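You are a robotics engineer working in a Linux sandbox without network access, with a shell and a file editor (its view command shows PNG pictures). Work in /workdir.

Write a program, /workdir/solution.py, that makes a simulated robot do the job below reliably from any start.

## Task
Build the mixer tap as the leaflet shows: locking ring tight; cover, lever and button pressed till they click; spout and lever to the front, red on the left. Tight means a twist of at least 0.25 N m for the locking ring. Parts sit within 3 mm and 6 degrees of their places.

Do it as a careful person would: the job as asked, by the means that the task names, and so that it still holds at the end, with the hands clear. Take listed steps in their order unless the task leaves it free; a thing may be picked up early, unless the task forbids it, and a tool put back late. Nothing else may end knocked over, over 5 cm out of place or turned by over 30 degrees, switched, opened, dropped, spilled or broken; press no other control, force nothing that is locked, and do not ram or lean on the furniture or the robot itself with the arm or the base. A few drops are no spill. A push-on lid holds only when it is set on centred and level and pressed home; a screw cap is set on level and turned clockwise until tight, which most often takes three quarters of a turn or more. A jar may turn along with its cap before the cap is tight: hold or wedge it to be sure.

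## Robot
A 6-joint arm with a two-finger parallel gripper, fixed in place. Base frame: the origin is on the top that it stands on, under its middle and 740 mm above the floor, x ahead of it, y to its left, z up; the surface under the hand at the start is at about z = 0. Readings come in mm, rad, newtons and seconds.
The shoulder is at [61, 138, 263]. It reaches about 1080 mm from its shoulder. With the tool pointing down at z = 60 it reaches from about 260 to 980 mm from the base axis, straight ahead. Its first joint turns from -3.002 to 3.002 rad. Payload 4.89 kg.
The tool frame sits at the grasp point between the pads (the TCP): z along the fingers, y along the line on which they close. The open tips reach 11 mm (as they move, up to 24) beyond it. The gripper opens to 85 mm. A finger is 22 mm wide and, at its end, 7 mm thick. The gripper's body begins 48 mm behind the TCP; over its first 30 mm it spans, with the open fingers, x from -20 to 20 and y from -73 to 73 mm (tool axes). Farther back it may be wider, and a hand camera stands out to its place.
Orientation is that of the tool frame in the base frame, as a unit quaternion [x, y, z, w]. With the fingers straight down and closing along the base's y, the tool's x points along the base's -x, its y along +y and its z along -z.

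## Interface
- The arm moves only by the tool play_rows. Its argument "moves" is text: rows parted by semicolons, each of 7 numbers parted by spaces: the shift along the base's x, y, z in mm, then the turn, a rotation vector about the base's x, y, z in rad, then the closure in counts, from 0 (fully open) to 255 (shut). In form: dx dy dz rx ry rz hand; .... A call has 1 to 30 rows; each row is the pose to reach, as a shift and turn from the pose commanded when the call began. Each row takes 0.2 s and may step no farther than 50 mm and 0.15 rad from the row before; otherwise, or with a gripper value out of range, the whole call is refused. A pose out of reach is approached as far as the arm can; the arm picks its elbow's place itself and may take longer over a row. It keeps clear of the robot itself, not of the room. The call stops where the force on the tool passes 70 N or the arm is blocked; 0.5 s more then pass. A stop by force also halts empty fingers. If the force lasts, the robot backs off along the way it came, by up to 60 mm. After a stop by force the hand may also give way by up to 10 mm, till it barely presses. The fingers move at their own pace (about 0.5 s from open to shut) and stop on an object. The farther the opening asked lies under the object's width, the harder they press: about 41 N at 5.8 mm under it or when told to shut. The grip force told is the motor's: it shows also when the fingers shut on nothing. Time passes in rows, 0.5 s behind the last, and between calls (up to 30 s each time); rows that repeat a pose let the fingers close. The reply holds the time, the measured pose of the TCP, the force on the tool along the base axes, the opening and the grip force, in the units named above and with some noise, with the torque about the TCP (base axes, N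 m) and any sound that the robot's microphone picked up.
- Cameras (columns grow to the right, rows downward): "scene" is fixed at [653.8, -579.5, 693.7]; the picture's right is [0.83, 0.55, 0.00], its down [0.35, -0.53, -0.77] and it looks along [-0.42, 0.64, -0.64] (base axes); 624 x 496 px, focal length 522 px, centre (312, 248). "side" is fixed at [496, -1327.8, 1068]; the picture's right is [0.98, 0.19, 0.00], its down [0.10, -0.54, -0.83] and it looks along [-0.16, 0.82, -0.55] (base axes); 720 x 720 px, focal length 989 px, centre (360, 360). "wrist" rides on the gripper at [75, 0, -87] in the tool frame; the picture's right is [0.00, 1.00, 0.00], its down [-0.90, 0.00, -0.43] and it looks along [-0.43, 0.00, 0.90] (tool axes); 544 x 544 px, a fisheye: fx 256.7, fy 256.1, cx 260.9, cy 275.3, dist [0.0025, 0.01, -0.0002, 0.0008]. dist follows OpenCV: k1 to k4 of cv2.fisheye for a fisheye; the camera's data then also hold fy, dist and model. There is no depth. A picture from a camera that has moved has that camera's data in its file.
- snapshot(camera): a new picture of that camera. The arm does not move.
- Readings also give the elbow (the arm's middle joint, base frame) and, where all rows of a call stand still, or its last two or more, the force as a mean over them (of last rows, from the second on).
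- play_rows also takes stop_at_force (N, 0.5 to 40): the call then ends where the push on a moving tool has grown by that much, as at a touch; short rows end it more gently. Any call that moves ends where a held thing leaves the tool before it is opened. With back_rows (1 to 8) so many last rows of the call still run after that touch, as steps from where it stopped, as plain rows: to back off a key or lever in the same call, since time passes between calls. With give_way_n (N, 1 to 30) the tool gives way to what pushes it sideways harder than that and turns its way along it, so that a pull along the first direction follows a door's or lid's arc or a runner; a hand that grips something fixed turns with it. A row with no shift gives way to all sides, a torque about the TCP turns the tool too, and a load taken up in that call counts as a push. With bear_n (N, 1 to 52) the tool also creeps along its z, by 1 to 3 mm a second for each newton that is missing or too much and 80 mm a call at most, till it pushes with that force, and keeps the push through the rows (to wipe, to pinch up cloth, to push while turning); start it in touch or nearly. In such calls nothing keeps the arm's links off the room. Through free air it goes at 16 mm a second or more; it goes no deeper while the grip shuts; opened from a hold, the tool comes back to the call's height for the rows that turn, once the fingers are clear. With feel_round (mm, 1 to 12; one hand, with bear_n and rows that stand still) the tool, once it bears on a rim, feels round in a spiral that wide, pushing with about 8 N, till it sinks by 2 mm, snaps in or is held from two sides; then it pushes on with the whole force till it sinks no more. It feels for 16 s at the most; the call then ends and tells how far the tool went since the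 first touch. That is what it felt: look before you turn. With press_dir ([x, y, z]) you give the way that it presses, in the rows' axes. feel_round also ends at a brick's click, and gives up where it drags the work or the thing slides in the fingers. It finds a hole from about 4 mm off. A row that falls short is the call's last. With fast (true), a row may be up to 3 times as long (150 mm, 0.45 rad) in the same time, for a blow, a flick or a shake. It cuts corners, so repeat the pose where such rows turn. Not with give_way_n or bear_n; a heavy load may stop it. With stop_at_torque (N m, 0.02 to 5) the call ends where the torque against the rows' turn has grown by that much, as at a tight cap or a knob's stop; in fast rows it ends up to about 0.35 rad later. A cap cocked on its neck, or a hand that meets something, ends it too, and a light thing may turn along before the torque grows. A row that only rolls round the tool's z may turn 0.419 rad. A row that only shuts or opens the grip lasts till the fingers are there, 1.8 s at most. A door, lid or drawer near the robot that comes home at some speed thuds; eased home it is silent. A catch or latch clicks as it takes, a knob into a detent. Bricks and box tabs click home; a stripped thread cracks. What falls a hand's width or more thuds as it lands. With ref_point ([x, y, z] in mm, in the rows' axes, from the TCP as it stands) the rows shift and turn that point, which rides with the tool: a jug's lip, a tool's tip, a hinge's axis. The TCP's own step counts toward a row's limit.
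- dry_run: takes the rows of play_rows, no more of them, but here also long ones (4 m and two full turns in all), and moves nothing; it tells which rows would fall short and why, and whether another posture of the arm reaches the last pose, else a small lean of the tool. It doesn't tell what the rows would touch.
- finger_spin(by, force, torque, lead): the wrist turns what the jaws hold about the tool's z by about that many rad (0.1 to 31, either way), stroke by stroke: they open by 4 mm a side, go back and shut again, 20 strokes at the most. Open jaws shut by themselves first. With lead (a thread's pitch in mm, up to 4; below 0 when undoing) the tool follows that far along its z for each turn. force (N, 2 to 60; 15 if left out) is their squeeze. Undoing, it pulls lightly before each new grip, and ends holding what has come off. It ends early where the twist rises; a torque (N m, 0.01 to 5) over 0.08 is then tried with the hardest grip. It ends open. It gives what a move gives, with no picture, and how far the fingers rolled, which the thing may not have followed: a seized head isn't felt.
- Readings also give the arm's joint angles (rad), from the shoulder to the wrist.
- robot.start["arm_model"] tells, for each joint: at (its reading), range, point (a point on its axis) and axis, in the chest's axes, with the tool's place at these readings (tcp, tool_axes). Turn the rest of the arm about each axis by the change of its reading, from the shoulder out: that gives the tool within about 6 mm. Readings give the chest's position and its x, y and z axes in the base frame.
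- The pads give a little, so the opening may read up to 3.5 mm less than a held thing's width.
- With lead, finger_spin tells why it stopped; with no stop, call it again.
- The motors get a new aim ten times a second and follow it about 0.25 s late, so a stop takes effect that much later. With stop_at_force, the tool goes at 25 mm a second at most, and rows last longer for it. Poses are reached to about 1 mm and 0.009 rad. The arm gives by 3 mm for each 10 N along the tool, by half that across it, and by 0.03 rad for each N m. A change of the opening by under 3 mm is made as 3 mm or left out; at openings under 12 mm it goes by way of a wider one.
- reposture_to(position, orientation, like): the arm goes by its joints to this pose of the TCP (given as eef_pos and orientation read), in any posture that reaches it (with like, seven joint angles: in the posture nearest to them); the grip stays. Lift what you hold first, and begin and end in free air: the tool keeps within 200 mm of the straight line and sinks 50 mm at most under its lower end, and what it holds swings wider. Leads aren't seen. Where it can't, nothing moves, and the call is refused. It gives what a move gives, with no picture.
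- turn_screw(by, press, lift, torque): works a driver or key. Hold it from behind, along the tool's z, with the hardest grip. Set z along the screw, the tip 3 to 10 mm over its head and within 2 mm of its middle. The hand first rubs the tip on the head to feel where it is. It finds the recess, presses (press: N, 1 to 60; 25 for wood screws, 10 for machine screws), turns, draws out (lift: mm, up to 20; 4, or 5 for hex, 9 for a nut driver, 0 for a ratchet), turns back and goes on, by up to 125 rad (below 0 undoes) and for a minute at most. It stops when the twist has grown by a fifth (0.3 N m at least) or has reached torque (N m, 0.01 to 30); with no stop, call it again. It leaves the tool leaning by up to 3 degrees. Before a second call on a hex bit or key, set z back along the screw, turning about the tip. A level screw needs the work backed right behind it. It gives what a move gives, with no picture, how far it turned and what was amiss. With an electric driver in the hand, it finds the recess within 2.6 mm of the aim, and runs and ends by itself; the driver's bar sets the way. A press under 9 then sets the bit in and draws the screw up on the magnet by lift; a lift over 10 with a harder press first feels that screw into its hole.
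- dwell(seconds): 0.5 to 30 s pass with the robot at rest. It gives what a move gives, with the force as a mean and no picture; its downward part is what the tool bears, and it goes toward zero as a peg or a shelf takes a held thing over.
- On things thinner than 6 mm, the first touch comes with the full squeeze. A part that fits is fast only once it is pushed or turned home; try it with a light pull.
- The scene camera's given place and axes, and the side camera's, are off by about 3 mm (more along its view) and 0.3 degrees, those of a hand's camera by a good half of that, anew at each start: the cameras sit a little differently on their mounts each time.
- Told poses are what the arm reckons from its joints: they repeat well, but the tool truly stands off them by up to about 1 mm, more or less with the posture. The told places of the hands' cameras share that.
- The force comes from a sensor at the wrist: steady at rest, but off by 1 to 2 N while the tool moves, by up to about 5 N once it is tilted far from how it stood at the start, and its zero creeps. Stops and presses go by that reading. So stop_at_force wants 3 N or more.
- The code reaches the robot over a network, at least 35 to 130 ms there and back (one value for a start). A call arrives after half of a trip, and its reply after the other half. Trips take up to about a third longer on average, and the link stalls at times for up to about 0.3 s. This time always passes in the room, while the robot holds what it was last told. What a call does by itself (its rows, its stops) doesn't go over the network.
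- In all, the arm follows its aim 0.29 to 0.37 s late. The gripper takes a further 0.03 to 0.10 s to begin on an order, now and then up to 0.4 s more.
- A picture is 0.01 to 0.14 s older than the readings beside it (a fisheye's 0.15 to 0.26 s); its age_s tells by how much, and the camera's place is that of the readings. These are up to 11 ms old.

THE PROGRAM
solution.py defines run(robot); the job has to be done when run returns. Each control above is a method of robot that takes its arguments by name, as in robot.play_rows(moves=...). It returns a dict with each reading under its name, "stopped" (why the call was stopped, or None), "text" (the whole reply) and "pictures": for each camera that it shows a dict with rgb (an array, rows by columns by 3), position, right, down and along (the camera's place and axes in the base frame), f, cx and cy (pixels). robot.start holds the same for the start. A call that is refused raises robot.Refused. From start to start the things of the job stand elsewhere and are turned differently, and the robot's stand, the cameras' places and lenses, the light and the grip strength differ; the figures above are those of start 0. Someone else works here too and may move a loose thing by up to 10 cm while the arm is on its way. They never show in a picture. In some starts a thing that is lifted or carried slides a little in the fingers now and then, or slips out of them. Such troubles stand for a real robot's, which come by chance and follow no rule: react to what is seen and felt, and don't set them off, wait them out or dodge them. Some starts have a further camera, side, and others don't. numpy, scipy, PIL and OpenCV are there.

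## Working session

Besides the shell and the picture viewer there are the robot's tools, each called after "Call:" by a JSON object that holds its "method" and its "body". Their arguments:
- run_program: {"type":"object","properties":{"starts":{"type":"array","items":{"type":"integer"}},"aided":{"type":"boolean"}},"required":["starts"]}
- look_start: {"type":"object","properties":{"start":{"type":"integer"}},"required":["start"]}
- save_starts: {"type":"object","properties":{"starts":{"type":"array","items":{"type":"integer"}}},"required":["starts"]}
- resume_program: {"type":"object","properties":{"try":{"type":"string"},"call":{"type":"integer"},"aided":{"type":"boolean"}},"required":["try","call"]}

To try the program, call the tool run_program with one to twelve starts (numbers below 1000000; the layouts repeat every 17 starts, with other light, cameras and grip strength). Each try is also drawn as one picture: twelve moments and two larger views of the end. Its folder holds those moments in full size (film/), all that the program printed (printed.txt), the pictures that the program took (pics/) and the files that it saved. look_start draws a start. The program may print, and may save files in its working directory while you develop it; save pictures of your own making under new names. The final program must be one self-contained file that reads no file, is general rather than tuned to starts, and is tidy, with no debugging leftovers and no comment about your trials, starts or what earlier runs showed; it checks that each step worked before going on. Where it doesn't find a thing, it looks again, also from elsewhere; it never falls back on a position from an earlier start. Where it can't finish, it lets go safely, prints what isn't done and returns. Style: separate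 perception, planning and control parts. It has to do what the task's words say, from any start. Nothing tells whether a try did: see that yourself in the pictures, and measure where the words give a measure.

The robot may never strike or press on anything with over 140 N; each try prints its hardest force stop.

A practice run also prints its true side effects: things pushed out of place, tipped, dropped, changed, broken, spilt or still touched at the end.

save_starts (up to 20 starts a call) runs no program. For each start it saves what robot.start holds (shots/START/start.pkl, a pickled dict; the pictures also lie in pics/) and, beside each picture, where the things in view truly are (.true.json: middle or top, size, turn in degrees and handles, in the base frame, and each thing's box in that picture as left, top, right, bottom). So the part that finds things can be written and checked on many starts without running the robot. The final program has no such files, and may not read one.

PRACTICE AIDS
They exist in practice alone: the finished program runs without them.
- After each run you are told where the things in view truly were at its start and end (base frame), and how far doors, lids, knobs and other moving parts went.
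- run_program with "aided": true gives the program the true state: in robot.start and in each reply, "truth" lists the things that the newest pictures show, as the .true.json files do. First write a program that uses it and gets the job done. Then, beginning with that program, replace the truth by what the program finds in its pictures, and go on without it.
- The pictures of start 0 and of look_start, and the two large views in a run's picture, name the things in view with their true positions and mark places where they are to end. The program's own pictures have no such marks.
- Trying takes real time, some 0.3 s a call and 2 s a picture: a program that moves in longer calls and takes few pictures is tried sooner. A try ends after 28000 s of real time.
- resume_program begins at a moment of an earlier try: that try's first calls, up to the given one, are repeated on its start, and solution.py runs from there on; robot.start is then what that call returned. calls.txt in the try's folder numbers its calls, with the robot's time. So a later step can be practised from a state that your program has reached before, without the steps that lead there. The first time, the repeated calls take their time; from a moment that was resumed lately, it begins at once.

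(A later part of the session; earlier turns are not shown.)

```bash
cd /workdir; cat build.sh; cat src/a_head.py src/b_shapes.py
```

```text
#!/bin/sh
cd /workdir
cat src/[a-z]_*.py > /tmp/all.py
if [ "$1" = final ]; then grep -v '# DBG$' /tmp/all.py | python3 -c "
import sys,re
print(re.sub(r'\n{4,}','\n\n\n',sys.stdin.read()).rstrip())" > solution.py; else cp /tmp/all.py solution.py; fi
python3 -c "import ast;ast.parse(open('solution.py').read())" && python3 -m pyflakes solution.py 2>/dev/null; wc -l solution.py
"""Builds the mixer tap: slip ring, spout, cartridge, locking ring, cover, lever, button.

The file has four parts: the shapes of the things, perception (pictures to poses),
planning (poses to routes and grasps) and control (the arm, and the job's steps).
Lengths are in mm, angles in rad. A pose is a 4 x 4 matrix in the base frame.
"""
from dataclasses import dataclass, field

import cv2
import numpy as np
from scipy.ndimage import maximum_filter
from scipy.spatial.transform import Rotation

UP = np.array([0.0, 0.0, 1.0])
DEG = np.pi / 180


def wrap(angle):
    return (angle + np.pi) % (2 * np.pi) - np.pi


def turn(vector):
    return Rotation.from_rotvec(vector).as_matrix()


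def turn_between(start, end):
    """Rotation vector, in base axes, that takes one pose's axes to another's."""
    return Rotation.from_matrix(end[:3, :3] @ start[:3, :3].T).as_rotvec()


def pose_of(place=(0, 0, 0), axes=np.eye(3)):
    pose = np.eye(4)
    pose[:3, :3], pose[:3, 3] = axes, place
    return pose


def upright(place, yaw=0.0):
    return pose_of(place, turn(UP * yaw))


def shifted(pose, shift):
    return pose_of(pose[:3, 3] + shift, pose[:3, :3])


def at_height(pose, z):
    return shifted(pose, UP * (z - pose[2, 3]))


def nudge(change, pivot=(0, 0, 0)):
    """A small motion, three shifts and three turns about the pivot, as a pose."""
    axes = turn(change[3:6])
    return pose_of(change[:3] + pivot - axes @ pivot, axes)


def apply(pose, points):
    return np.asarray(points, float) @ pose[:3, :3].T + pose[:3, 3]


def heading(pose):
    return np.arctan2(pose[1, 0], pose[0, 0])


def tilt_of(pose):
    return np.arccos(np.clip(pose[2, 2], -1, 1))


def unit(angle):
    return np.array([np.cos(angle), np.sin(angle), 0.0])


def tool_pose(place, yaw, lean=0.0):
    """Fingers down, tool x towards yaw, then leant about the line on which they close."""
    return pose_of(place, turn(UP * yaw) @ np.diag([1.0, -1.0, -1.0]) @ turn([0, lean, 0]))


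def tip_reach(opening):
    """How far the fingertips stand beyond the TCP at this opening."""
    return 24.3 - 57 * (1 - np.sqrt(1 - (opening / 114 - 0.098) ** 2))



# ------------------------------------------------------------------ the shapes of the things
# A thing's own frame has its origin on its axis, at its underside; x points to its front.

# An edge point is a row of nine numbers: place, tangent, and the side from which it shows.

NEAR, FAR = 1, -1


def arc(radius, z, count=24, side=0, start=0.0, end=2 * np.pi):
    """Edge points on a level circle; side keeps them to its half NEAR the camera or FAR from it."""
    angle = start + (end - start) * (np.arange(count) + 0.5) / count
    out = np.stack([np.cos(angle), np.sin(angle), 0 * angle], axis=1)
    return np.hstack([radius * out + z * UP, np.cross(UP, out), side * out])


def line(start, end, count=12):
    start, along = np.array(start, float), np.subtract(end, start)
    points = start + (np.arange(count)[:, None] + 0.5) / count * along
    return np.hstack([points, np.tile(along / np.linalg.norm(along), (count, 1)), 0 * points])


def outline(corners, count):
    return np.vstack([line(a, b, count) for a, b in zip(corners, corners[1:] + corners[:1])])


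def bar(root, tip):
    """Top edges of a bar along x; root and tip are (x, half width, z)."""
    mirror = np.array([1, -1, 1])
    return np.vstack([line(root, tip, 20), line(root * mirror, tip * mirror, 20), line(tip, tip * mirror, 4)])


def square(half, z, count):
    return outline([(half, half, z), (-half, half, z), (-half, -half, z), (half, -half, z)], count)


def resting(z, pitch=0.0):
    """A way to lie: the underside's height, and how far the thing is tipped to its front."""
    return pose_of(UP * z, turn([0, pitch, 0]))


BOARD_TOP, PLATE_TOP = 8.0, 20.0
ON_ANY_TOP = [resting(BOARD_TOP), resting(0.0), resting(PLATE_TOP)]


@dataclass(eq=False)
class Shape:
    """How a thing looks from above: its round edges and colours, and those that show its heading."""
    name: str
    radius: float
    height: float
    rims: np.ndarray
    colours: list
    marks: np.ndarray = None
    mark_colours: list = ()
    rests: list = field(default_factory=lambda: ON_ANY_TOP)
    bar_tip: tuple = None

    @property
    def keyed(self):
        return self.marks is not None

    @property
    def edges(self):
        return np.vstack([self.rims, self.marks]) if self.keyed else self.rims

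    def top(self, pose):
        return pose[..., :3, 3] + self.height * pose[..., :3, 2]


PLATE_CORNERS = [(100, 75, PLATE_TOP), (-55, 75, PLATE_TOP), (-55, -75, PLATE_TOP), (100, -75, PLATE_TOP)]
PLATE = Shape(
    "base plate", 0.0, PLATE_TOP,
    rims=outline(PLATE_CORNERS, 30),
    colours=[("dark", outline([np.multiply(corner, (0.92, 0.92, 1)) for corner in PLATE_CORNERS], 5))])
BODY = Shape(
    "tap body", 20.4, 105.0,
    rims=arc(20.4, 105, 24, start=0.3, end=2 * np.pi - 0.3),
    colours=[("brass", arc(15, 100, 12))],
    marks=PLATE.rims,
    mark_colours=PLATE.colours)
SLIP_RING = Shape(
    "slip ring", 26.2, 8.0,
    rims=np.vstack([arc(26.2, 8, 32, FAR), arc(25.8, 0, 32, NEAR), arc(21.8, 8, 32, NEAR), arc(22.2, 0, 32, FAR)]),
    colours=[("white", arc(24, 8))],
    rests=[resting(15.0), resting(BOARD_TOP), resting(0.0), resting(PLATE_TOP)])
SPOUT = Shape(
    "spout", 26.0, 52.0,
    rims=np.vstack([arc(26, 52, 32), arc(22.8, 52, 32)]),
    colours=[],
    marks=bar((32, 11.8, 38.7), (126.8, 11.7, 55)),
    mark_colours=[("grey", line((35, 0, 39), (120, 0, 54)))],
    rests=[resting(9.3, 3 * DEG), resting(1.0), resting(PLATE_TOP)],
    bar_tip=(127, 12, 55))
CARTRIDGE = Shape(
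    "cartridge", 17.5, 72.0,
    rims=np.vstack([arc(17.55, 42.4, 32), arc(11.85, 51, side=FAR), arc(11.7, 42.4, side=NEAR)]),
    colours=[("blue", arc(9.5, 51, 12)), ("white", np.vstack([arc(16, 42.4, 12), arc(2, 72, 4)]))],
    marks=square(4.42, 72, 5))
LUG = np.vstack([line((19, -2, z), (19, 2, z), 3) for z in (24, 27, 30)])
LOCKING_RING = Shape(
    "locking ring", 24.5, 25.0,
    rims=np.vstack([arc(23.95, 25, 40), arc(12.15, 25, 32)]),
    colours=[("brass", arc(18, 25))])
COVER = Shape(
    "cover", 28.5, 30.0,
    rims=np.vstack([arc(27.5, 28.2, 32), arc(12.6, 30, 32)]),
    colours=[("grey", np.vstack([arc(16, 30, 12), arc(22, 29.5, 12)]))])
LEVER = Shape(
    "lever", 20.0, 28.0,
    rims=np.vstack([arc(18.35, 26.2, 32, start=0.5, end=2 * np.pi - 0.5), arc(5.3, 28, 12)]),
    colours=[("grey", arc(12, 28, 12))],
    marks=bar((24, 7.8, 28), (97.8, 7.7, 42.3)),
    mark_colours=[("grey", line((28, 0, 28.5), (92, 0, 41)))],
    rests=ON_ANY_TOP + [resting(BOARD_TOP + 8, 24 * DEG)],
    bar_tip=(98, 8, 43))
BUTTON = Shape(
    "button", 9.0, 15.0,
    rims=np.vstack([arc(7.35, 15, 32), arc(9.05, 14.65, side=FAR)]),
    colours=[("painted", arc(4.5, 15, 12))],
    marks=line((-6.5, 0, 15), (6.5, 0, 15)),
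    mark_colours=[("red", arc(4.5, 15, 6, start=-2.7, end=-0.4)), ("blue", arc(4.5, 15, 6, start=0.4, end=2.7))],
    rests=ON_ANY_TOP + [resting(BOARD_TOP - 5)])
```

```bash
cd /workdir; cat src/c_see.py src/c_see2.py
```

```text
# ------------------------------------------------------------------ perception: pictures

def ramp(value, low, high):
    return np.clip((value - low) / (high - low), 0, 1)


def balanced(rgb):
    """The picture scaled so that the worktop, the commonest light grey in it, reads 1."""
    image = rgb.astype(np.float32)
    pixels = image[::3, ::3].reshape(-1, 3)
    value = pixels.max(axis=1)
    grey = pixels[(value > 0.6 * np.percentile(value, 90)) & (np.ptp(pixels, axis=1) < 0.2 * value)]
    return image / (np.median(grey, axis=0) if len(grey) > 200 else 160.0).astype(np.float32)


def colour_maps(image):
    red, green, blue = np.moveaxis(image, 2, 0)
    value = image.max(axis=2) + 0.05
    grey = ramp(np.ptp(image, axis=2) / value, 0.36, 0.16)
    maps = {
        "grey": grey,
        "white": grey * ramp(value, 0.65, 0.95),
        "dark": grey * ramp(value, 0.95, 0.8),
        "brass": np.maximum(ramp((2 * green - red - blue) / value, 0.06, 0.16), 0.8 * ramp(value, 1.3, 1.45)),
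        "blue": ramp((blue - red) / value, 0.03, 0.15),
        "red": ramp(np.minimum(red - green, red + blue - 2 * green) / value, 0.06, 0.2),
    }
    maps["painted"] = np.maximum(maps["red"], maps["blue"])
    return maps


def edge_map(image):
    """Per pixel, the direction of the edge there as a doubled angle; its length tells how clear it is."""
    dx, dy = (cv2.Sobel(image, cv2.CV_32F, *order) / 8 for order in ((1, 0), (0, 1)))
    xx, yy, xy = (cv2.GaussianBlur((a * b).sum(axis=2), (0, 0), 0.6) for a, b in ((dx, dx), (dy, dy), (dx, dy)))
    faint = 0.015 + 0.045 * image.max(axis=2)
    return np.dstack([yy - xx, -2 * xy]) / (xx + yy + faint ** 2)[..., None]


def sample(image, pixels, how=cv2.INTER_LINEAR):
    """The image's values at a table of (column, row) places."""
    pixels = np.asarray(pixels, np.float32)
    return np.concatenate([cv2.remap(image, pixels[k:k + 30000], None, how) for k in range(0, len(pixels), 30000)])


class View:
    """A picture with its camera; mount is the correction of the camera's told place."""

    def __init__(self, picture, mount=np.eye(4)):
        axes = np.array([picture["right"], picture["down"], picture["along"]], float).T
        self.told = pose_of(picture["position"], Rotation.from_matrix(axes).as_matrix())
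        self.pose = self.told @ mount
        self.raw = picture  # DBG
        self.focal = np.array([picture["f"], picture.get("fy", picture["f"])], np.float32)
        self.centre = np.array([picture["cx"], picture["cy"]], np.float32)
        self.fisheye = [float(k) for k in picture["dist"]] if picture.get("model") == "fisheye" else None
        self.image = cv2.GaussianBlur(balanced(np.asarray(picture["rgb"])), (0, 0), 0.6)
        self.colours = colour_maps(self.image)
        self.edges = edge_map(self.image)

    def project(self, points, camera=None):
        camera = (self.pose if camera is None else camera).astype(points.dtype)
        local = (points - camera[:3, 3]) @ camera[:3, :3]
        if self.fisheye is None:
            scale = 1 / np.maximum(local[..., 2], 1)
        else:
            off_axis = np.hypot(local[..., 0], local[..., 1]) + 1e-6
            angle = np.arctan2(off_axis, local[..., 2])
            scale = angle * np.polyval(np.array(self.fisheye[::-1] + [1], points.dtype), angle * angle) / off_axis
        return local[..., :2] * scale[..., None] * self.focal + self.centre

    def trace(self, points, tangents, sides):
        """Where edge points lie in the picture, which way the edge runs there, and whether it shows."""
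        pixels = self.project(points)
        along = self.project(points + tangents / 2) - pixels
        shows = np.einsum("...i,...i", self.pose[:3, 3].astype(points.dtype) - points, sides) >= 0
        return pixels, along / (np.hypot(along[..., 0], along[..., 1])[..., None] + 1e-9), shows

    def pixel_size(self, place):
        return np.linalg.norm(place - self.pose[:3, 3]) / self.focal[0]


# ------------------------------------------------------------------ perception: finding shapes

def placed(poses, features):
    """Places, tangents and sides of a shape's features, for each of a stack of poses."""
    poses, features = np.asarray(poses, np.float32), features.astype(np.float32)
    axes = poses[:, :3, :3].transpose(0, 2, 1)
    return features[:, :3] @ axes + poses[:, None, :3, 3], features[:, 3:6] @ axes, features[:, 6:] @ axes


def edge_match(view, poses, edges):
    pixels, along, shows = view.trace(*placed(poses, edges))
    seen, x, y = sample(view.edges, pixels), along[..., 0], along[..., 1]
    agreement = (seen[..., 0] * (x * x - y * y) + seen[..., 1] * 2 * x * y) * shows
    return np.maximum(agreement.sum(axis=1) / (shows.sum(axis=1) + 1e-6), 0)


def colour_match(view, poses, colours):
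    match = np.ones(len(poses))
    for name, patch in colours:
        match *= 0.1 + 0.9 * sample(view.colours[name], view.project(placed(poses, patch)[0])).mean(axis=1)
    return match ** (1 / max(len(colours), 1))


def rim_match(view, shape, poses):
    return edge_match(view, poses, shape.rims) * colour_match(view, poses, shape.colours)


def match(view, shape, poses):
    """From 0 to 1, how well the picture shows the shape at each pose."""
    score = rim_match(view, shape, poses)
    if shape.keyed:
        score = np.sqrt(score * edge_match(view, poses, shape.marks) * colour_match(view, poses, shape.mark_colours))
    return score


def spun(shape, pose, turns, shifts):
    """The pose turned about the vertical through the shape's top, then shifted; one row per shift."""
    poses = np.tile(np.array([nudge(np.r_[0, 0, 0, UP * angle], shape.top(pose)) @ pose for angle in turns]),
                    (len(shifts), 1, 1, 1))
    poses[:, :, :3, 3] += np.asarray(shifts)[:, None]
    return poses


def best_turns(score, view, shape, poses):
    """For each row of poses, the best one and its score."""
    flat = poses.reshape(-1, 4, 4)
    scores = np.concatenate([score(view, shape, flat[k:k + 5000]) for k in range(0, len(flat), 5000)])
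    scores = scores.reshape(poses.shape[:2])
    return poses[np.arange(len(poses)), scores.argmax(axis=1)], scores.max(axis=1)


def candidates(view, shape, guess, span, turns=(0.0,), count=12):
    """The likeliest poses that lie as the guess does, within span of it; best first."""
    step = 2 * view.pixel_size(shape.top(guess))
    offsets = np.arange(-span, span + step, step)
    shifts = np.stack(np.meshgrid(offsets, offsets, [0.0]), axis=-1).reshape(-1, 3)
    poses, scores = best_turns(rim_match, view, shape, spun(shape, guess, turns, shifts))
    peaks = np.flatnonzero(scores == maximum_filter(scores.reshape(len(offsets), -1), 5).ravel())
    peaks = peaks[np.argsort(-scores[peaks])[:count]]
    poses, scores = poses[peaks], scores[peaks]
    if shape.keyed:
        around = spun(shape, guess, np.arange(0, 360, 2) * DEG, shape.top(poses) - shape.top(guess))
        poses, scores = best_turns(match, view, shape, around)
    return poses[np.argsort(-scores)]


# ------------------------------------------------------------------ perception: exact poses

FINGER_ROW = 320
SEEN = 0.4
LYING = np.array([3, 3, 1.5, 0.02, 0.02, 0.1])
STANDING = np.array([3, 3, 1e-3, 1e-5, 1e-5, 0.03])
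HELD = np.array([0.2, 0.2, 0.2, 0.003, 0.003, 0.01])
SLID = np.array([2, 2, 2, 0.03, 0.03, 0.05])
MOUNT = np.array([2, 2, 2, 0.005, 0.005, 0.005])


def nearest_edges(view, pose, edges, reach):
    """For each model point: the picture's edge within reach pixels, its normal, and how clear it is."""
    pixels, along, shows = view.trace(apply(pose, edges[:, :3]), *(edges[:, k:k + 3] @ pose[:3, :3].T for k in (3, 6)))
    normal = along[:, ::-1] * [1, -1]
    offsets = np.arange(-reach - 1, reach + 1.01, 0.25)
    across = pixels[:, None] + offsets[:, None] * normal[:, None]
    profile = sum(sample(view.image, across + k * along[:, None], cv2.INTER_CUBIC) for k in (-1, 0, 1)) / 3
    slope, offsets = np.linalg.norm(profile[:, 4:] - profile[:, :-4], axis=2), offsets[3:-3]
    before, here, after = slope[:, :-2], slope[:, 1:-1], slope[:, 2:]
    merit = np.sqrt(here) * (here >= before) * (here > after) * np.exp(-0.5 * (offsets / reach) ** 2)
    best = (np.arange(len(edges)), merit.argmax(axis=1))
    peak = 0.125 * (before - after)[best] / np.minimum((before - 2 * here + after)[best], -1e-9)
    weight = ramp(here[best], 0.02, 0.08) * (merit[best] > 0) * shows
    return pixels + (offsets[best[1]] + np.clip(peak, -0.25, 0.25))[:, None] * normal, normal, weight


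def fit(views, edges, pose, slack, mount_slack=None, reaches=(3, 2, 1.5, 1.5), lowest_row=np.inf):
    """Moves the pose till the edges lie on those of the pictures; slack is how far it may be off.

    With mount_slack, the hand camera's mount is fitted too. Returns the pose and the mount.
    """
    pivot = UP * edges[0, 2]
    slack = np.concatenate([slack, [] if mount_slack is None else mount_slack])
    change = np.zeros(len(slack))
    mount = np.linalg.inv(views[0].told) @ views[0].pose

    def state(values):
        return pose @ nudge(values, pivot), mount if mount_slack is None else mount @ nudge(values[6:])

    def misses(values, found):
        thing, camera = state(values)
        points = apply(thing, edges[:, :3])
        return np.concatenate([((view.project(points, view.told @ camera) - pixels) * normal).sum(axis=1)
                               for view, (pixels, normal, _) in zip(views, found)])

    for reach in reaches:
        thing, camera = state(change)
        for view in views:
            view.pose = view.told @ camera
        found = [nearest_edges(view, thing, edges, reach) for view in views]
        clarity = np.concatenate([weight * (pixels[:, 1] < lowest_row) for pixels, _, weight in found])
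        for _ in range(4):
            miss = misses(change, found)
            slopes = np.stack([misses(change + step, found) - miss for step in np.diag(slack) * 1e-3], axis=1) * 1e3
            weighted = slopes.T * clarity / (miss ** 2 + (reach / 3) ** 2)
            change -= slack * np.linalg.solve(weighted @ slopes + np.eye(len(slack)), weighted @ miss + change / slack)
    return state(change)


@dataclass
class Sighting:
    shape: Shape
    pose: np.ndarray
    score: float

    def overlaps(self, other):
        gap = np.linalg.norm((self.shape.top(self.pose) - other.shape.top(other.pose))[:2])
        return gap < self.shape.radius + other.shape.radius - 8


def sighting(views, shape, pose, slack=LYING):
    """The shape fitted near the pose, scored by the newest view."""
    pose, _ = fit(views, shape.edges, pose, slack, lowest_row=FINGER_ROW if shape is PLATE else np.inf)
    return Sighting(shape, pose, float(match(views[-1], shape, pose[None])[0]))


def sightings(view, shape, centre, span, rests):
    """The likeliest places of a loose part round the centre, if it lies in one of these ways."""
    found = []
    for rest in rests:
        turns = np.arange(0, 360, 45) * DEG if tilt_of(rest) > 5 * DEG else (0.0,)
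        poses = candidates(view, shape, shifted(rest, centre * [1, 1, 0]), span, turns)
        found += [sighting([view], shape, pose) for pose in poses[:3]]
    return [one for one in found if one.score > SEEN]


def tell_apart(found, known=()):
    """One sighting for each shape, no two at one place; the clearest are served first."""
    chosen = {}
    for one in sorted(found, key=lambda one: -one.score):
        if one.shape not in chosen and not any(one.overlaps(other) for other in [*chosen.values(), *known]):
            chosen[one.shape] = one
    return chosen


def with_lug_in_front(views, pose):
    """The cartridge's pose turned by quarters so that x points to its red lug; None if that isn't seen."""
    poses = spun(CARTRIDGE, pose, np.arange(4) * np.pi / 2, [(0, 0, 0)])[0]
    red = sum(sample(view.colours["red"], view.project(placed(poses, LUG)[0])).mean(axis=1) for view in views)
    return poses[red.argmax()] if red.max() > 0.2 + 2 * np.sort(red)[-2] else None


def in_hand(view, shape, tool, held):
    """A held part's sighting in the tool's frame, given where it was in the hand before."""
    expected = tool @ held
    record('hand', view, shape=shape.name, tool=tool, held=held)  # DBG
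    close = sighting([view], shape, expected, HELD)
    slid = [shifted(nudge(np.r_[0, 0, 0, tool[:3, 1] * pitch], shape.top(expected)) @ expected, tool[:3, :3] @ (x, 0, z))
            for x in np.arange(-9, 9.5) for z in np.arange(-4, 12.5) for pitch in np.arange(-12, 13, 3) * DEG]
    loose = sighting([view], shape, slid[match(view, shape, np.array(slid)).argmax()], SLID)
    best = loose if loose.score > close.score + 0.06 else close
    print('   hand', shape.name, 'close %.2f' % close.score, delta(tool, expected, close.pose, shape), 'loose %.2f' % loose.score, delta(tool, expected, loose.pose, shape))  # DBG
    return Sighting(shape, np.linalg.inv(tool) @ best.pose, best.score)


RECORD = []  # DBG
TRUTH = {}  # DBG
def record(kind, view, **data):  # DBG
    pic = dict(view.raw); pic['rgb'] = cv2.imencode('.png', np.asarray(pic['rgb']))[1].tobytes()  # DBG
    RECORD.append(dict(tag=kind, pic=pic, mount=np.linalg.inv(view.told) @ view.pose, truth=dict(TRUTH), **data))  # DBG
def delta(frame, a, b, shape):  # DBG
    return '[%.1f %.1f %.1f | %.1f %.1f %.1f]' % (*((shape.top(b) - shape.top(a)) @ frame[:3, :3]), *(turn_between(a, b) @ frame[:3, :3] / DEG))  # DBG


def levelled(shape, pose):
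    """The pose set quite upright if it is so within what a picture can tell."""
    if shape is SPOUT or tilt_of(pose) > 4 * DEG:
        return pose
    return upright(shape.top(pose) - UP * shape.height, heading(pose))
```

```bash
cd /workdir; cat src/d_route.py src/e_plan.py src/f_arm.py
```

```text
# ------------------------------------------------------------------ planning: what is in the way
# Obstacles are upright columns, one row each: x, y, radius, height of the top.

FIRST_AXIS = np.array([60.0, 0.0])
STAND = np.array([(x, y, 20, 100) for x in range(-100, 131, 23) for y in range(-195, 111, 17)
                  if x == 130 or y in (-195, 111)], float)


def columns(shape, pose):
    """Columns that enclose a part."""
    spots = [(0, 0, shape.height, shape.radius)]
    if shape.bar_tip:
        length, half_width, z = shape.bar_tip
        spots += [(x, 0, z, half_width + 2) for x in np.linspace(shape.radius, length - 5, 9)]
    spots = np.array(spots, float)
    return np.insert(apply(pose, spots[:, :3]), 2, spots[:, 3], axis=1)


def leaflet_columns(body):
    """The leaflet leans back from a line behind the tap."""
    spots = apply(body, [(-95 - back, side, min(20 + 2 * back, 270))
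                         for back in range(0, 181, 20) for side in range(-290, 291, 29)])
    return np.insert(spots, 2, 18, axis=1)


def hand_points(opening):
    """Points on the underside of the fingers, the gripper's body and the camera, in the tool's frame."""
    half, tip = opening / 2, tip_reach(opening)
    profile = [(11, half, tip), (11, half + 7.5, tip), (11, half + 9, tip - 18), (14, half + 14, tip - 30),
               (19, half + 24, tip - 45), (19, half / 2 + 46, -35), (20, 63 + opening / 8.5, -48), (38, 20, -48)]
    points = [(x * along, y * side, z) for x, y, z in profile for along in (-1, 0, 1) for side in (-1, 1)]
    return np.array(points + [(x, y, -65) for x in (60, 100) for y in (-25, 0, 25)])


def underside(shape):
    points = [arc(shape.radius, 0, 8)[:, :3]]
    if shape.bar_tip:
        length, _, z = shape.bar_tip
        points.append(line((shape.radius, 0, z / 3), (length + 5, 0, z / 2), 6)[:, :3])
    return np.vstack(points)


def gaps(points, obstacles):
    """Level and upright distance from each point to each column."""
    level = np.linalg.norm(points[:, None, :2] - obstacles[:, :2], axis=2) - obstacles[:, 2]
    return level, points[:, None, 2] - obstacles[:, 3]


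def clearance(points, obstacles):
    return np.maximum(*gaps(points, obstacles)).min()


def safe_height(pose, points, obstacles):
    """The lowest TCP height here at which these points of the tool pass over everything."""
    points = apply(pose, points)
    level, above = gaps(points, obstacles)
    return pose[2, 3] + np.max(12 - above[level < 28], initial=55 - points[:, 2].min())


# ------------------------------------------------------------------ planning: routes

WRIST_OFFSET = 131.0
ROLL_LIMIT = 2.85
INNER_RADIUS = 295.0


def radius_of(place):
    return np.linalg.norm(np.asarray(place)[:2] - FIRST_AXIS)


def first_joint(place):
    x, y = np.asarray(place)[:2] - FIRST_AXIS
    return np.arctan2(y, x) - np.arcsin(min(1.0, WRIST_OFFSET / np.hypot(x, y)))


def neutral_yaw(place):
    """The tool's heading at this place when the wrist's roll is in the middle of its range."""
    return first_joint(place) + np.pi


def ceiling(place):
    """How high the TCP may be here before the elbow leans back into the pole on the robot's stand."""
    forearm = np.sqrt(max(radius_of(place) ** 2 - WRIST_OFFSET ** 2, 0)) - 25
    return 439 - np.sqrt(392 ** 2 - forearm ** 2) if first_joint(place) > 0.42 and forearm < 392 else np.inf


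def split_tool(pose):
    """The wrist's roll and the remaining lean (a rotation vector in tool axes) of a tool pose."""
    _, _, z, w = Rotation.from_matrix(pose[:3, :3] @ np.diag([1.0, -1.0, -1.0])).as_quat()
    yaw = 2 * np.arctan2(z, w)
    lean = Rotation.from_matrix(tool_pose((0, 0, 0), yaw)[:3, :3].T @ pose[:3, :3]).as_rotvec()
    return wrap(neutral_yaw(pose[:3, 3]) - yaw), lean


def outward(place, distance):
    return place + np.append(place[:2] - FIRST_AXIS, 0) * distance / radius_of(place)


def route(start, goal, points, obstacles):
    """Waypoints: straight up, over the obstacles and round the robot, straight down."""
    (roll0, lean0), (roll1, lean1) = split_tool(start), split_tool(goal)
    a, b = start[:3, 3], goal[:3, 3]
    length = np.linalg.norm((b - a)[:2])
    shares = np.linspace(0, 1, int(max(length / 25, abs(roll1 - roll0) / 0.25)) + 2)
    places = a + np.outer(shares, b - a)
    detours = 1.5 * length * np.minimum(shares, 1 - shares)

    def pose_at(place, share):
        level = tool_pose(place, neutral_yaw(place) - roll0 - (roll1 - roll0) * share)
        return level @ pose_of(axes=turn(lean0 + (lean1 - lean0) * share))

    for _ in range(3):
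        floors = np.array([safe_height(pose_at(*at), points, obstacles) for at in zip(places, shares)])
        floors = np.minimum(np.maximum.accumulate(floors), np.maximum.accumulate(floors[::-1])[::-1])
        for k, floor in enumerate(floors):
            while detours[k] > 5 and (radius_of(places[k]) < INNER_RADIUS or ceiling(places[k]) < floor):
                places[k], detours[k] = outward(places[k], 5), detours[k] - 5
    places[:, 2] = np.maximum(floors, np.minimum(places[:, 2], [ceiling(place) for place in places]))
    return [pose_at(*at) for at in zip(places, shares)] + [goal]


def blend(start, end, share):
    place = start[:3, 3] + (end[:3, 3] - start[:3, 3]) * share
    return pose_of(place, turn(turn_between(start, end) * share) @ start[:3, :3])


def in_steps(start, waypoints, step, swing=0.13):
    """The way through the waypoints, cut into poses no more than step and swing apart."""
    way = [start, *waypoints]
    sizes = [max(np.linalg.norm(b[:3, 3] - a[:3, 3]) / step, np.linalg.norm(turn_between(a, b)) / swing, 1e-6)
             for a, b in zip(way, way[1:])]
    ends = np.cumsum([0, *sizes])
    count = int(np.ceil(ends[-1]))
    spots = np.interp(np.arange(1, count) * ends[-1] / count, ends, np.arange(len(way)))
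    return [blend(way[int(spot)], way[int(spot) + 1], spot % 1) for spot in spots] + [way[-1]]


def viewpoints(target, height, turns=(0, -1, 1, -2, 2), setbacks=(75, 115, 155)):
    """Tool poses from which the hand camera sees the target; with a setback of 75 it is right above it."""
    for setback in setbacks:
        for angle in turns:
            yaw = neutral_yaw(target) + angle
            place = target - unit(yaw) * setback
            yield tool_pose((*place[:2], max(min(height, ceiling(place)), 0.7 * height)), yaw)


# ------------------------------------------------------------------ planning: the steps and their grasps

ANY_WAY = np.arange(0, 360, 15) * DEG
CLEAR_OF_BAR = np.array([0, 15, -15, 30, -30, 180, 165, -165, 150, -150]) * DEG
ON_FLATS = np.array([0, 90, 180, 270]) * DEG


@dataclass(eq=False)
class Step:
    """One step of the leaflet. Heights are those of the part's underside, unless said otherwise."""
    shape: Shape
    width: float        # the opening read when the part is held
    tips: float         # the fingertips' height above the part's underside
    grips: np.ndarray   # headings of the tool, from the part's front, at which it can be held
    entry: float        # the height at which it first meets the tap
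    release: float      # the height at which it is let go
    seat: float         # the height at which it ends
    push: float = 0.0   # the force with which it is pressed till it clicks

    @property
    def opening(self):
        return self.width + 13


STEPS = [
    Step(SLIP_RING, 53.0, 1.5, ANY_WAY, entry=105, release=47, seat=35),
    Step(SPOUT, 52.0, 19.0, CLEAR_OF_BAR, entry=105, release=43, seat=43),
    Step(CARTRIDGE, 9.2, 54.0, ON_FLATS, entry=105, release=75, seat=75),
    Step(LOCKING_RING, 50.0, 8.0, ANY_WAY, entry=122, release=100, seat=96),
    Step(COVER, 58.5, 6.0, ANY_WAY, entry=121, release=96, seat=96, push=26),
    Step(LEVER, 39.5, 7.0, CLEAR_OF_BAR, entry=147, release=131, seat=131, push=26),
    Step(BUTTON, 17.9, 9.0, ANY_WAY, entry=159, release=152, seat=152, push=12),
]


def grip_on(step, yaw, lean):
    """The tool's pose in the part's frame when it holds the part."""
    pads = tool_pose(UP * (step.tips + 4 + 8 * abs(lean)), yaw, lean)
    return pads @ pose_of(UP * (4 - tip_reach(step.width)))


def over_tap(step, held, body, height):
    """The tool's pose that has the held part on the tap's axis at this height, facing the front."""
    tool = body @ pose_of(UP * height) @ np.linalg.inv(held)
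    if step.shape.keyed:
        return tool
    return nudge(np.r_[0, 0, 0, UP * (heading(body) - heading(tool))], body[:3, 3]) @ tool


def grasps(step, pose, body, obstacles):
    """Ways to hold the part, as tool poses in its frame; the roomiest and most upright come first."""
    options = []
    hand = hand_points(step.opening)
    for yaw in step.grips:
        for lean in (0, 0.2, -0.2, 0.4, -0.4, 0.55, -0.55):
            grip = grip_on(step, yaw, lean)
            at_tap = over_tap(step, np.linalg.inv(grip), body, step.seat)
            rolls = [abs(split_tool(tool)[0]) for tool in (pose @ grip, at_tap)]
            room = clearance(apply(pose @ grip, hand), obstacles)
            if max(rolls) < ROLL_LIMIT:
                cost = (60 * abs(lean) - min(room, 14) - 4 * min(room, 2) + 0.5 * rolls[0]
                        + 1.5 * abs(wrap(heading(at_tap) - heading(body))))
                options.append((cost, grip))
    return [grip for _, grip in sorted(options, key=lambda option: option[0])]


# ------------------------------------------------------------------ control: the arm

GIVE = 0.3  # mm that the arm yields for each newton along the tool


class Setback(Exception):
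    """A step went wrong and has to be begun again."""


class Arm:
    """Absolute moves on top of play_rows; keeps track of the commanded pose."""

    def __init__(self, robot):
        self.robot = robot
        self.reading = robot.start
        self.adopt_measured()
        self.closure = self.counts(self.width)
        self.free_force = 0.0
        self.clicks = 0

    @staticmethod
    def counts(opening):
        return int(round(np.interp(opening, [0, 17.9, 35.3, 52.1, 65.2, 85.1], [255, 200, 150, 100, 60, 0])))

    @property
    def measured(self):
        return pose_of(self.reading["eef_pos"], Rotation.from_quat(self.reading["orientation"]).as_matrix())

    @property
    def width(self):
        return self.reading["grip_width"]

    @property
    def z(self):
        return self.reading["eef_pos"][2]

    @property
    def push(self):
        """How hard the tool presses down."""
        return self.reading["wrist_force"][2] - self.free_force

    def tare(self):
        self.free_force = self.reading["wrist_force"][2]

    def note(self, reply):
        self.reading = reply
        sounds = [text for text in reply["text"].splitlines() if text.startswith("heard")]
        self.clicks += any("snap" in text or "click" in text for text in sounds)
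        extra = [t for t in reply['text'].splitlines() if not t.startswith(('time_s', 'eef_pos', 'orientation', 'wrist_force', 'moment', 'grip_width', 'gripper_force', 'joint', 'elbow', 'chest', 'mean', 'picture', 'truth'))]  # DBG
        print('      t%.0f %s F%s w%.1f %s' % (reply['time_s'], np.round(reply['eef_pos'], 1), np.round(reply['wrist_force'], 1), self.width, ' / '.join(extra).replace('the commanded pose now lies on the row', '').replace('the force on the tool changed by as much as was asked', 'FORCE')[:200]))  # DBG
        return reply

    def adopt_measured(self):
        self.pose, self.samples = self.measured, 1

    def rows(self, poses):
        return "; ".join(
            "%.2f %.2f %.2f %.5f %.5f %.5f %d"
            % (*(pose[:3, 3] - self.pose[:3, 3]), *turn_between(self.pose, pose), self.closure)
            for pose in poses)

    def send(self, poses, **options):
        """One call; False if it was stopped."""
        reply = self.note(self.robot.play_rows(moves=self.rows(poses), **options))
        self.pose = poses[-1]
        return not reply["stopped"]

    def play(self, poses):
        """Runs through the poses in free air; False if the arm was stopped or fell short."""
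        for first in range(0, len(poses), 15):
            arrived = self.send(poses[first:first + 15])
            off = np.linalg.norm(self.measured[:3, 3] - self.pose[:3, 3])
            if not arrived or off > 4 or np.linalg.norm(turn_between(self.pose, self.measured)) > 0.03:
                self.adopt_measured()
                return False
            self.samples = min(self.samples + 1, 6)
            self.pose = blend(self.pose, self.measured, 1 / self.samples)
        return True

    def follow(self, waypoints, step=36.0):
        return self.play(in_steps(self.pose, waypoints, step) + [waypoints[-1]])

    def reaches(self, waypoints):
        some = waypoints[:-2:len(waypoints) // 20 + 2] + waypoints[-2:]
        return "every row is in reach" in self.robot.dry_run(moves=self.rows(some))["text"]

    def lower(self, z, force, step):
        """Straight down to this height; False if it met something before."""
        poses = in_steps(self.pose, [at_height(self.pose, z)], step)
        for first in range(0, len(poses), 30):
            if not self.send(poses[first:first + 30], stop_at_force=force):
                self.pose = at_height(self.pose, self.z - GIVE * max(self.push, 0))
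                return False
        return True

    def bear(self, force, rows=6, spin=0.0, **options):
        """Presses straight down with this force, perhaps turning, and then stops pressing."""
        poses = [self.pose @ upright((0, 0, 0), spin * (k + 1) / rows) for k in range(rows)]
        self.send(poses, bear_n=force, press_dir=[0, 0, -1], **options)
        pressed = self.z
        for _ in range(3):
            if self.push > 2.5:
                self.send([shifted(self.pose, UP * GIVE * self.push)] * 2)
        self.adopt_measured()
        return pressed

    def rise(self, z, step=15.0):
        """Straight up to this height, out of whatever the tool is touching."""
        if z > self.pose[2, 3]:
            self.follow([at_height(self.pose, z)], step)

    def set_opening(self, opening):
        self.closure = self.counts(opening)
        self.send([self.pose] * 2)

    def spin(self, angle, torque):
        """Screws what the jaws hold; tells how far it went and whether the torque was reached."""
        reply = self.note(self.robot.finger_spin(by=angle, force=30, torque=torque, lead=1.5 * np.sign(angle)))
        self.adopt_measured()
        self.closure = self.counts(self.width)
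        return abs(reply["fingers rolled"]), "torque asked" in (reply["stopped"] or "")

    def picture(self, camera="wrist"):
        print('      picture')  # DBG
        reply = self.robot.snapshot(camera=camera)
        for t in reply.get('truth', []):  # DBG
            old = TRUTH.get(t['name']); TRUTH[t['name']] = t  # DBG
            if old and np.linalg.norm(np.subtract(t['centre'], old['centre'])) > 2.5: print('   TRUTH', t['name'], old['centre'], '->', t['centre'], 'yaw', old['yaw'], t['yaw'], 'tilt', t['tilt'])  # DBG
        return reply["pictures"][camera]
```

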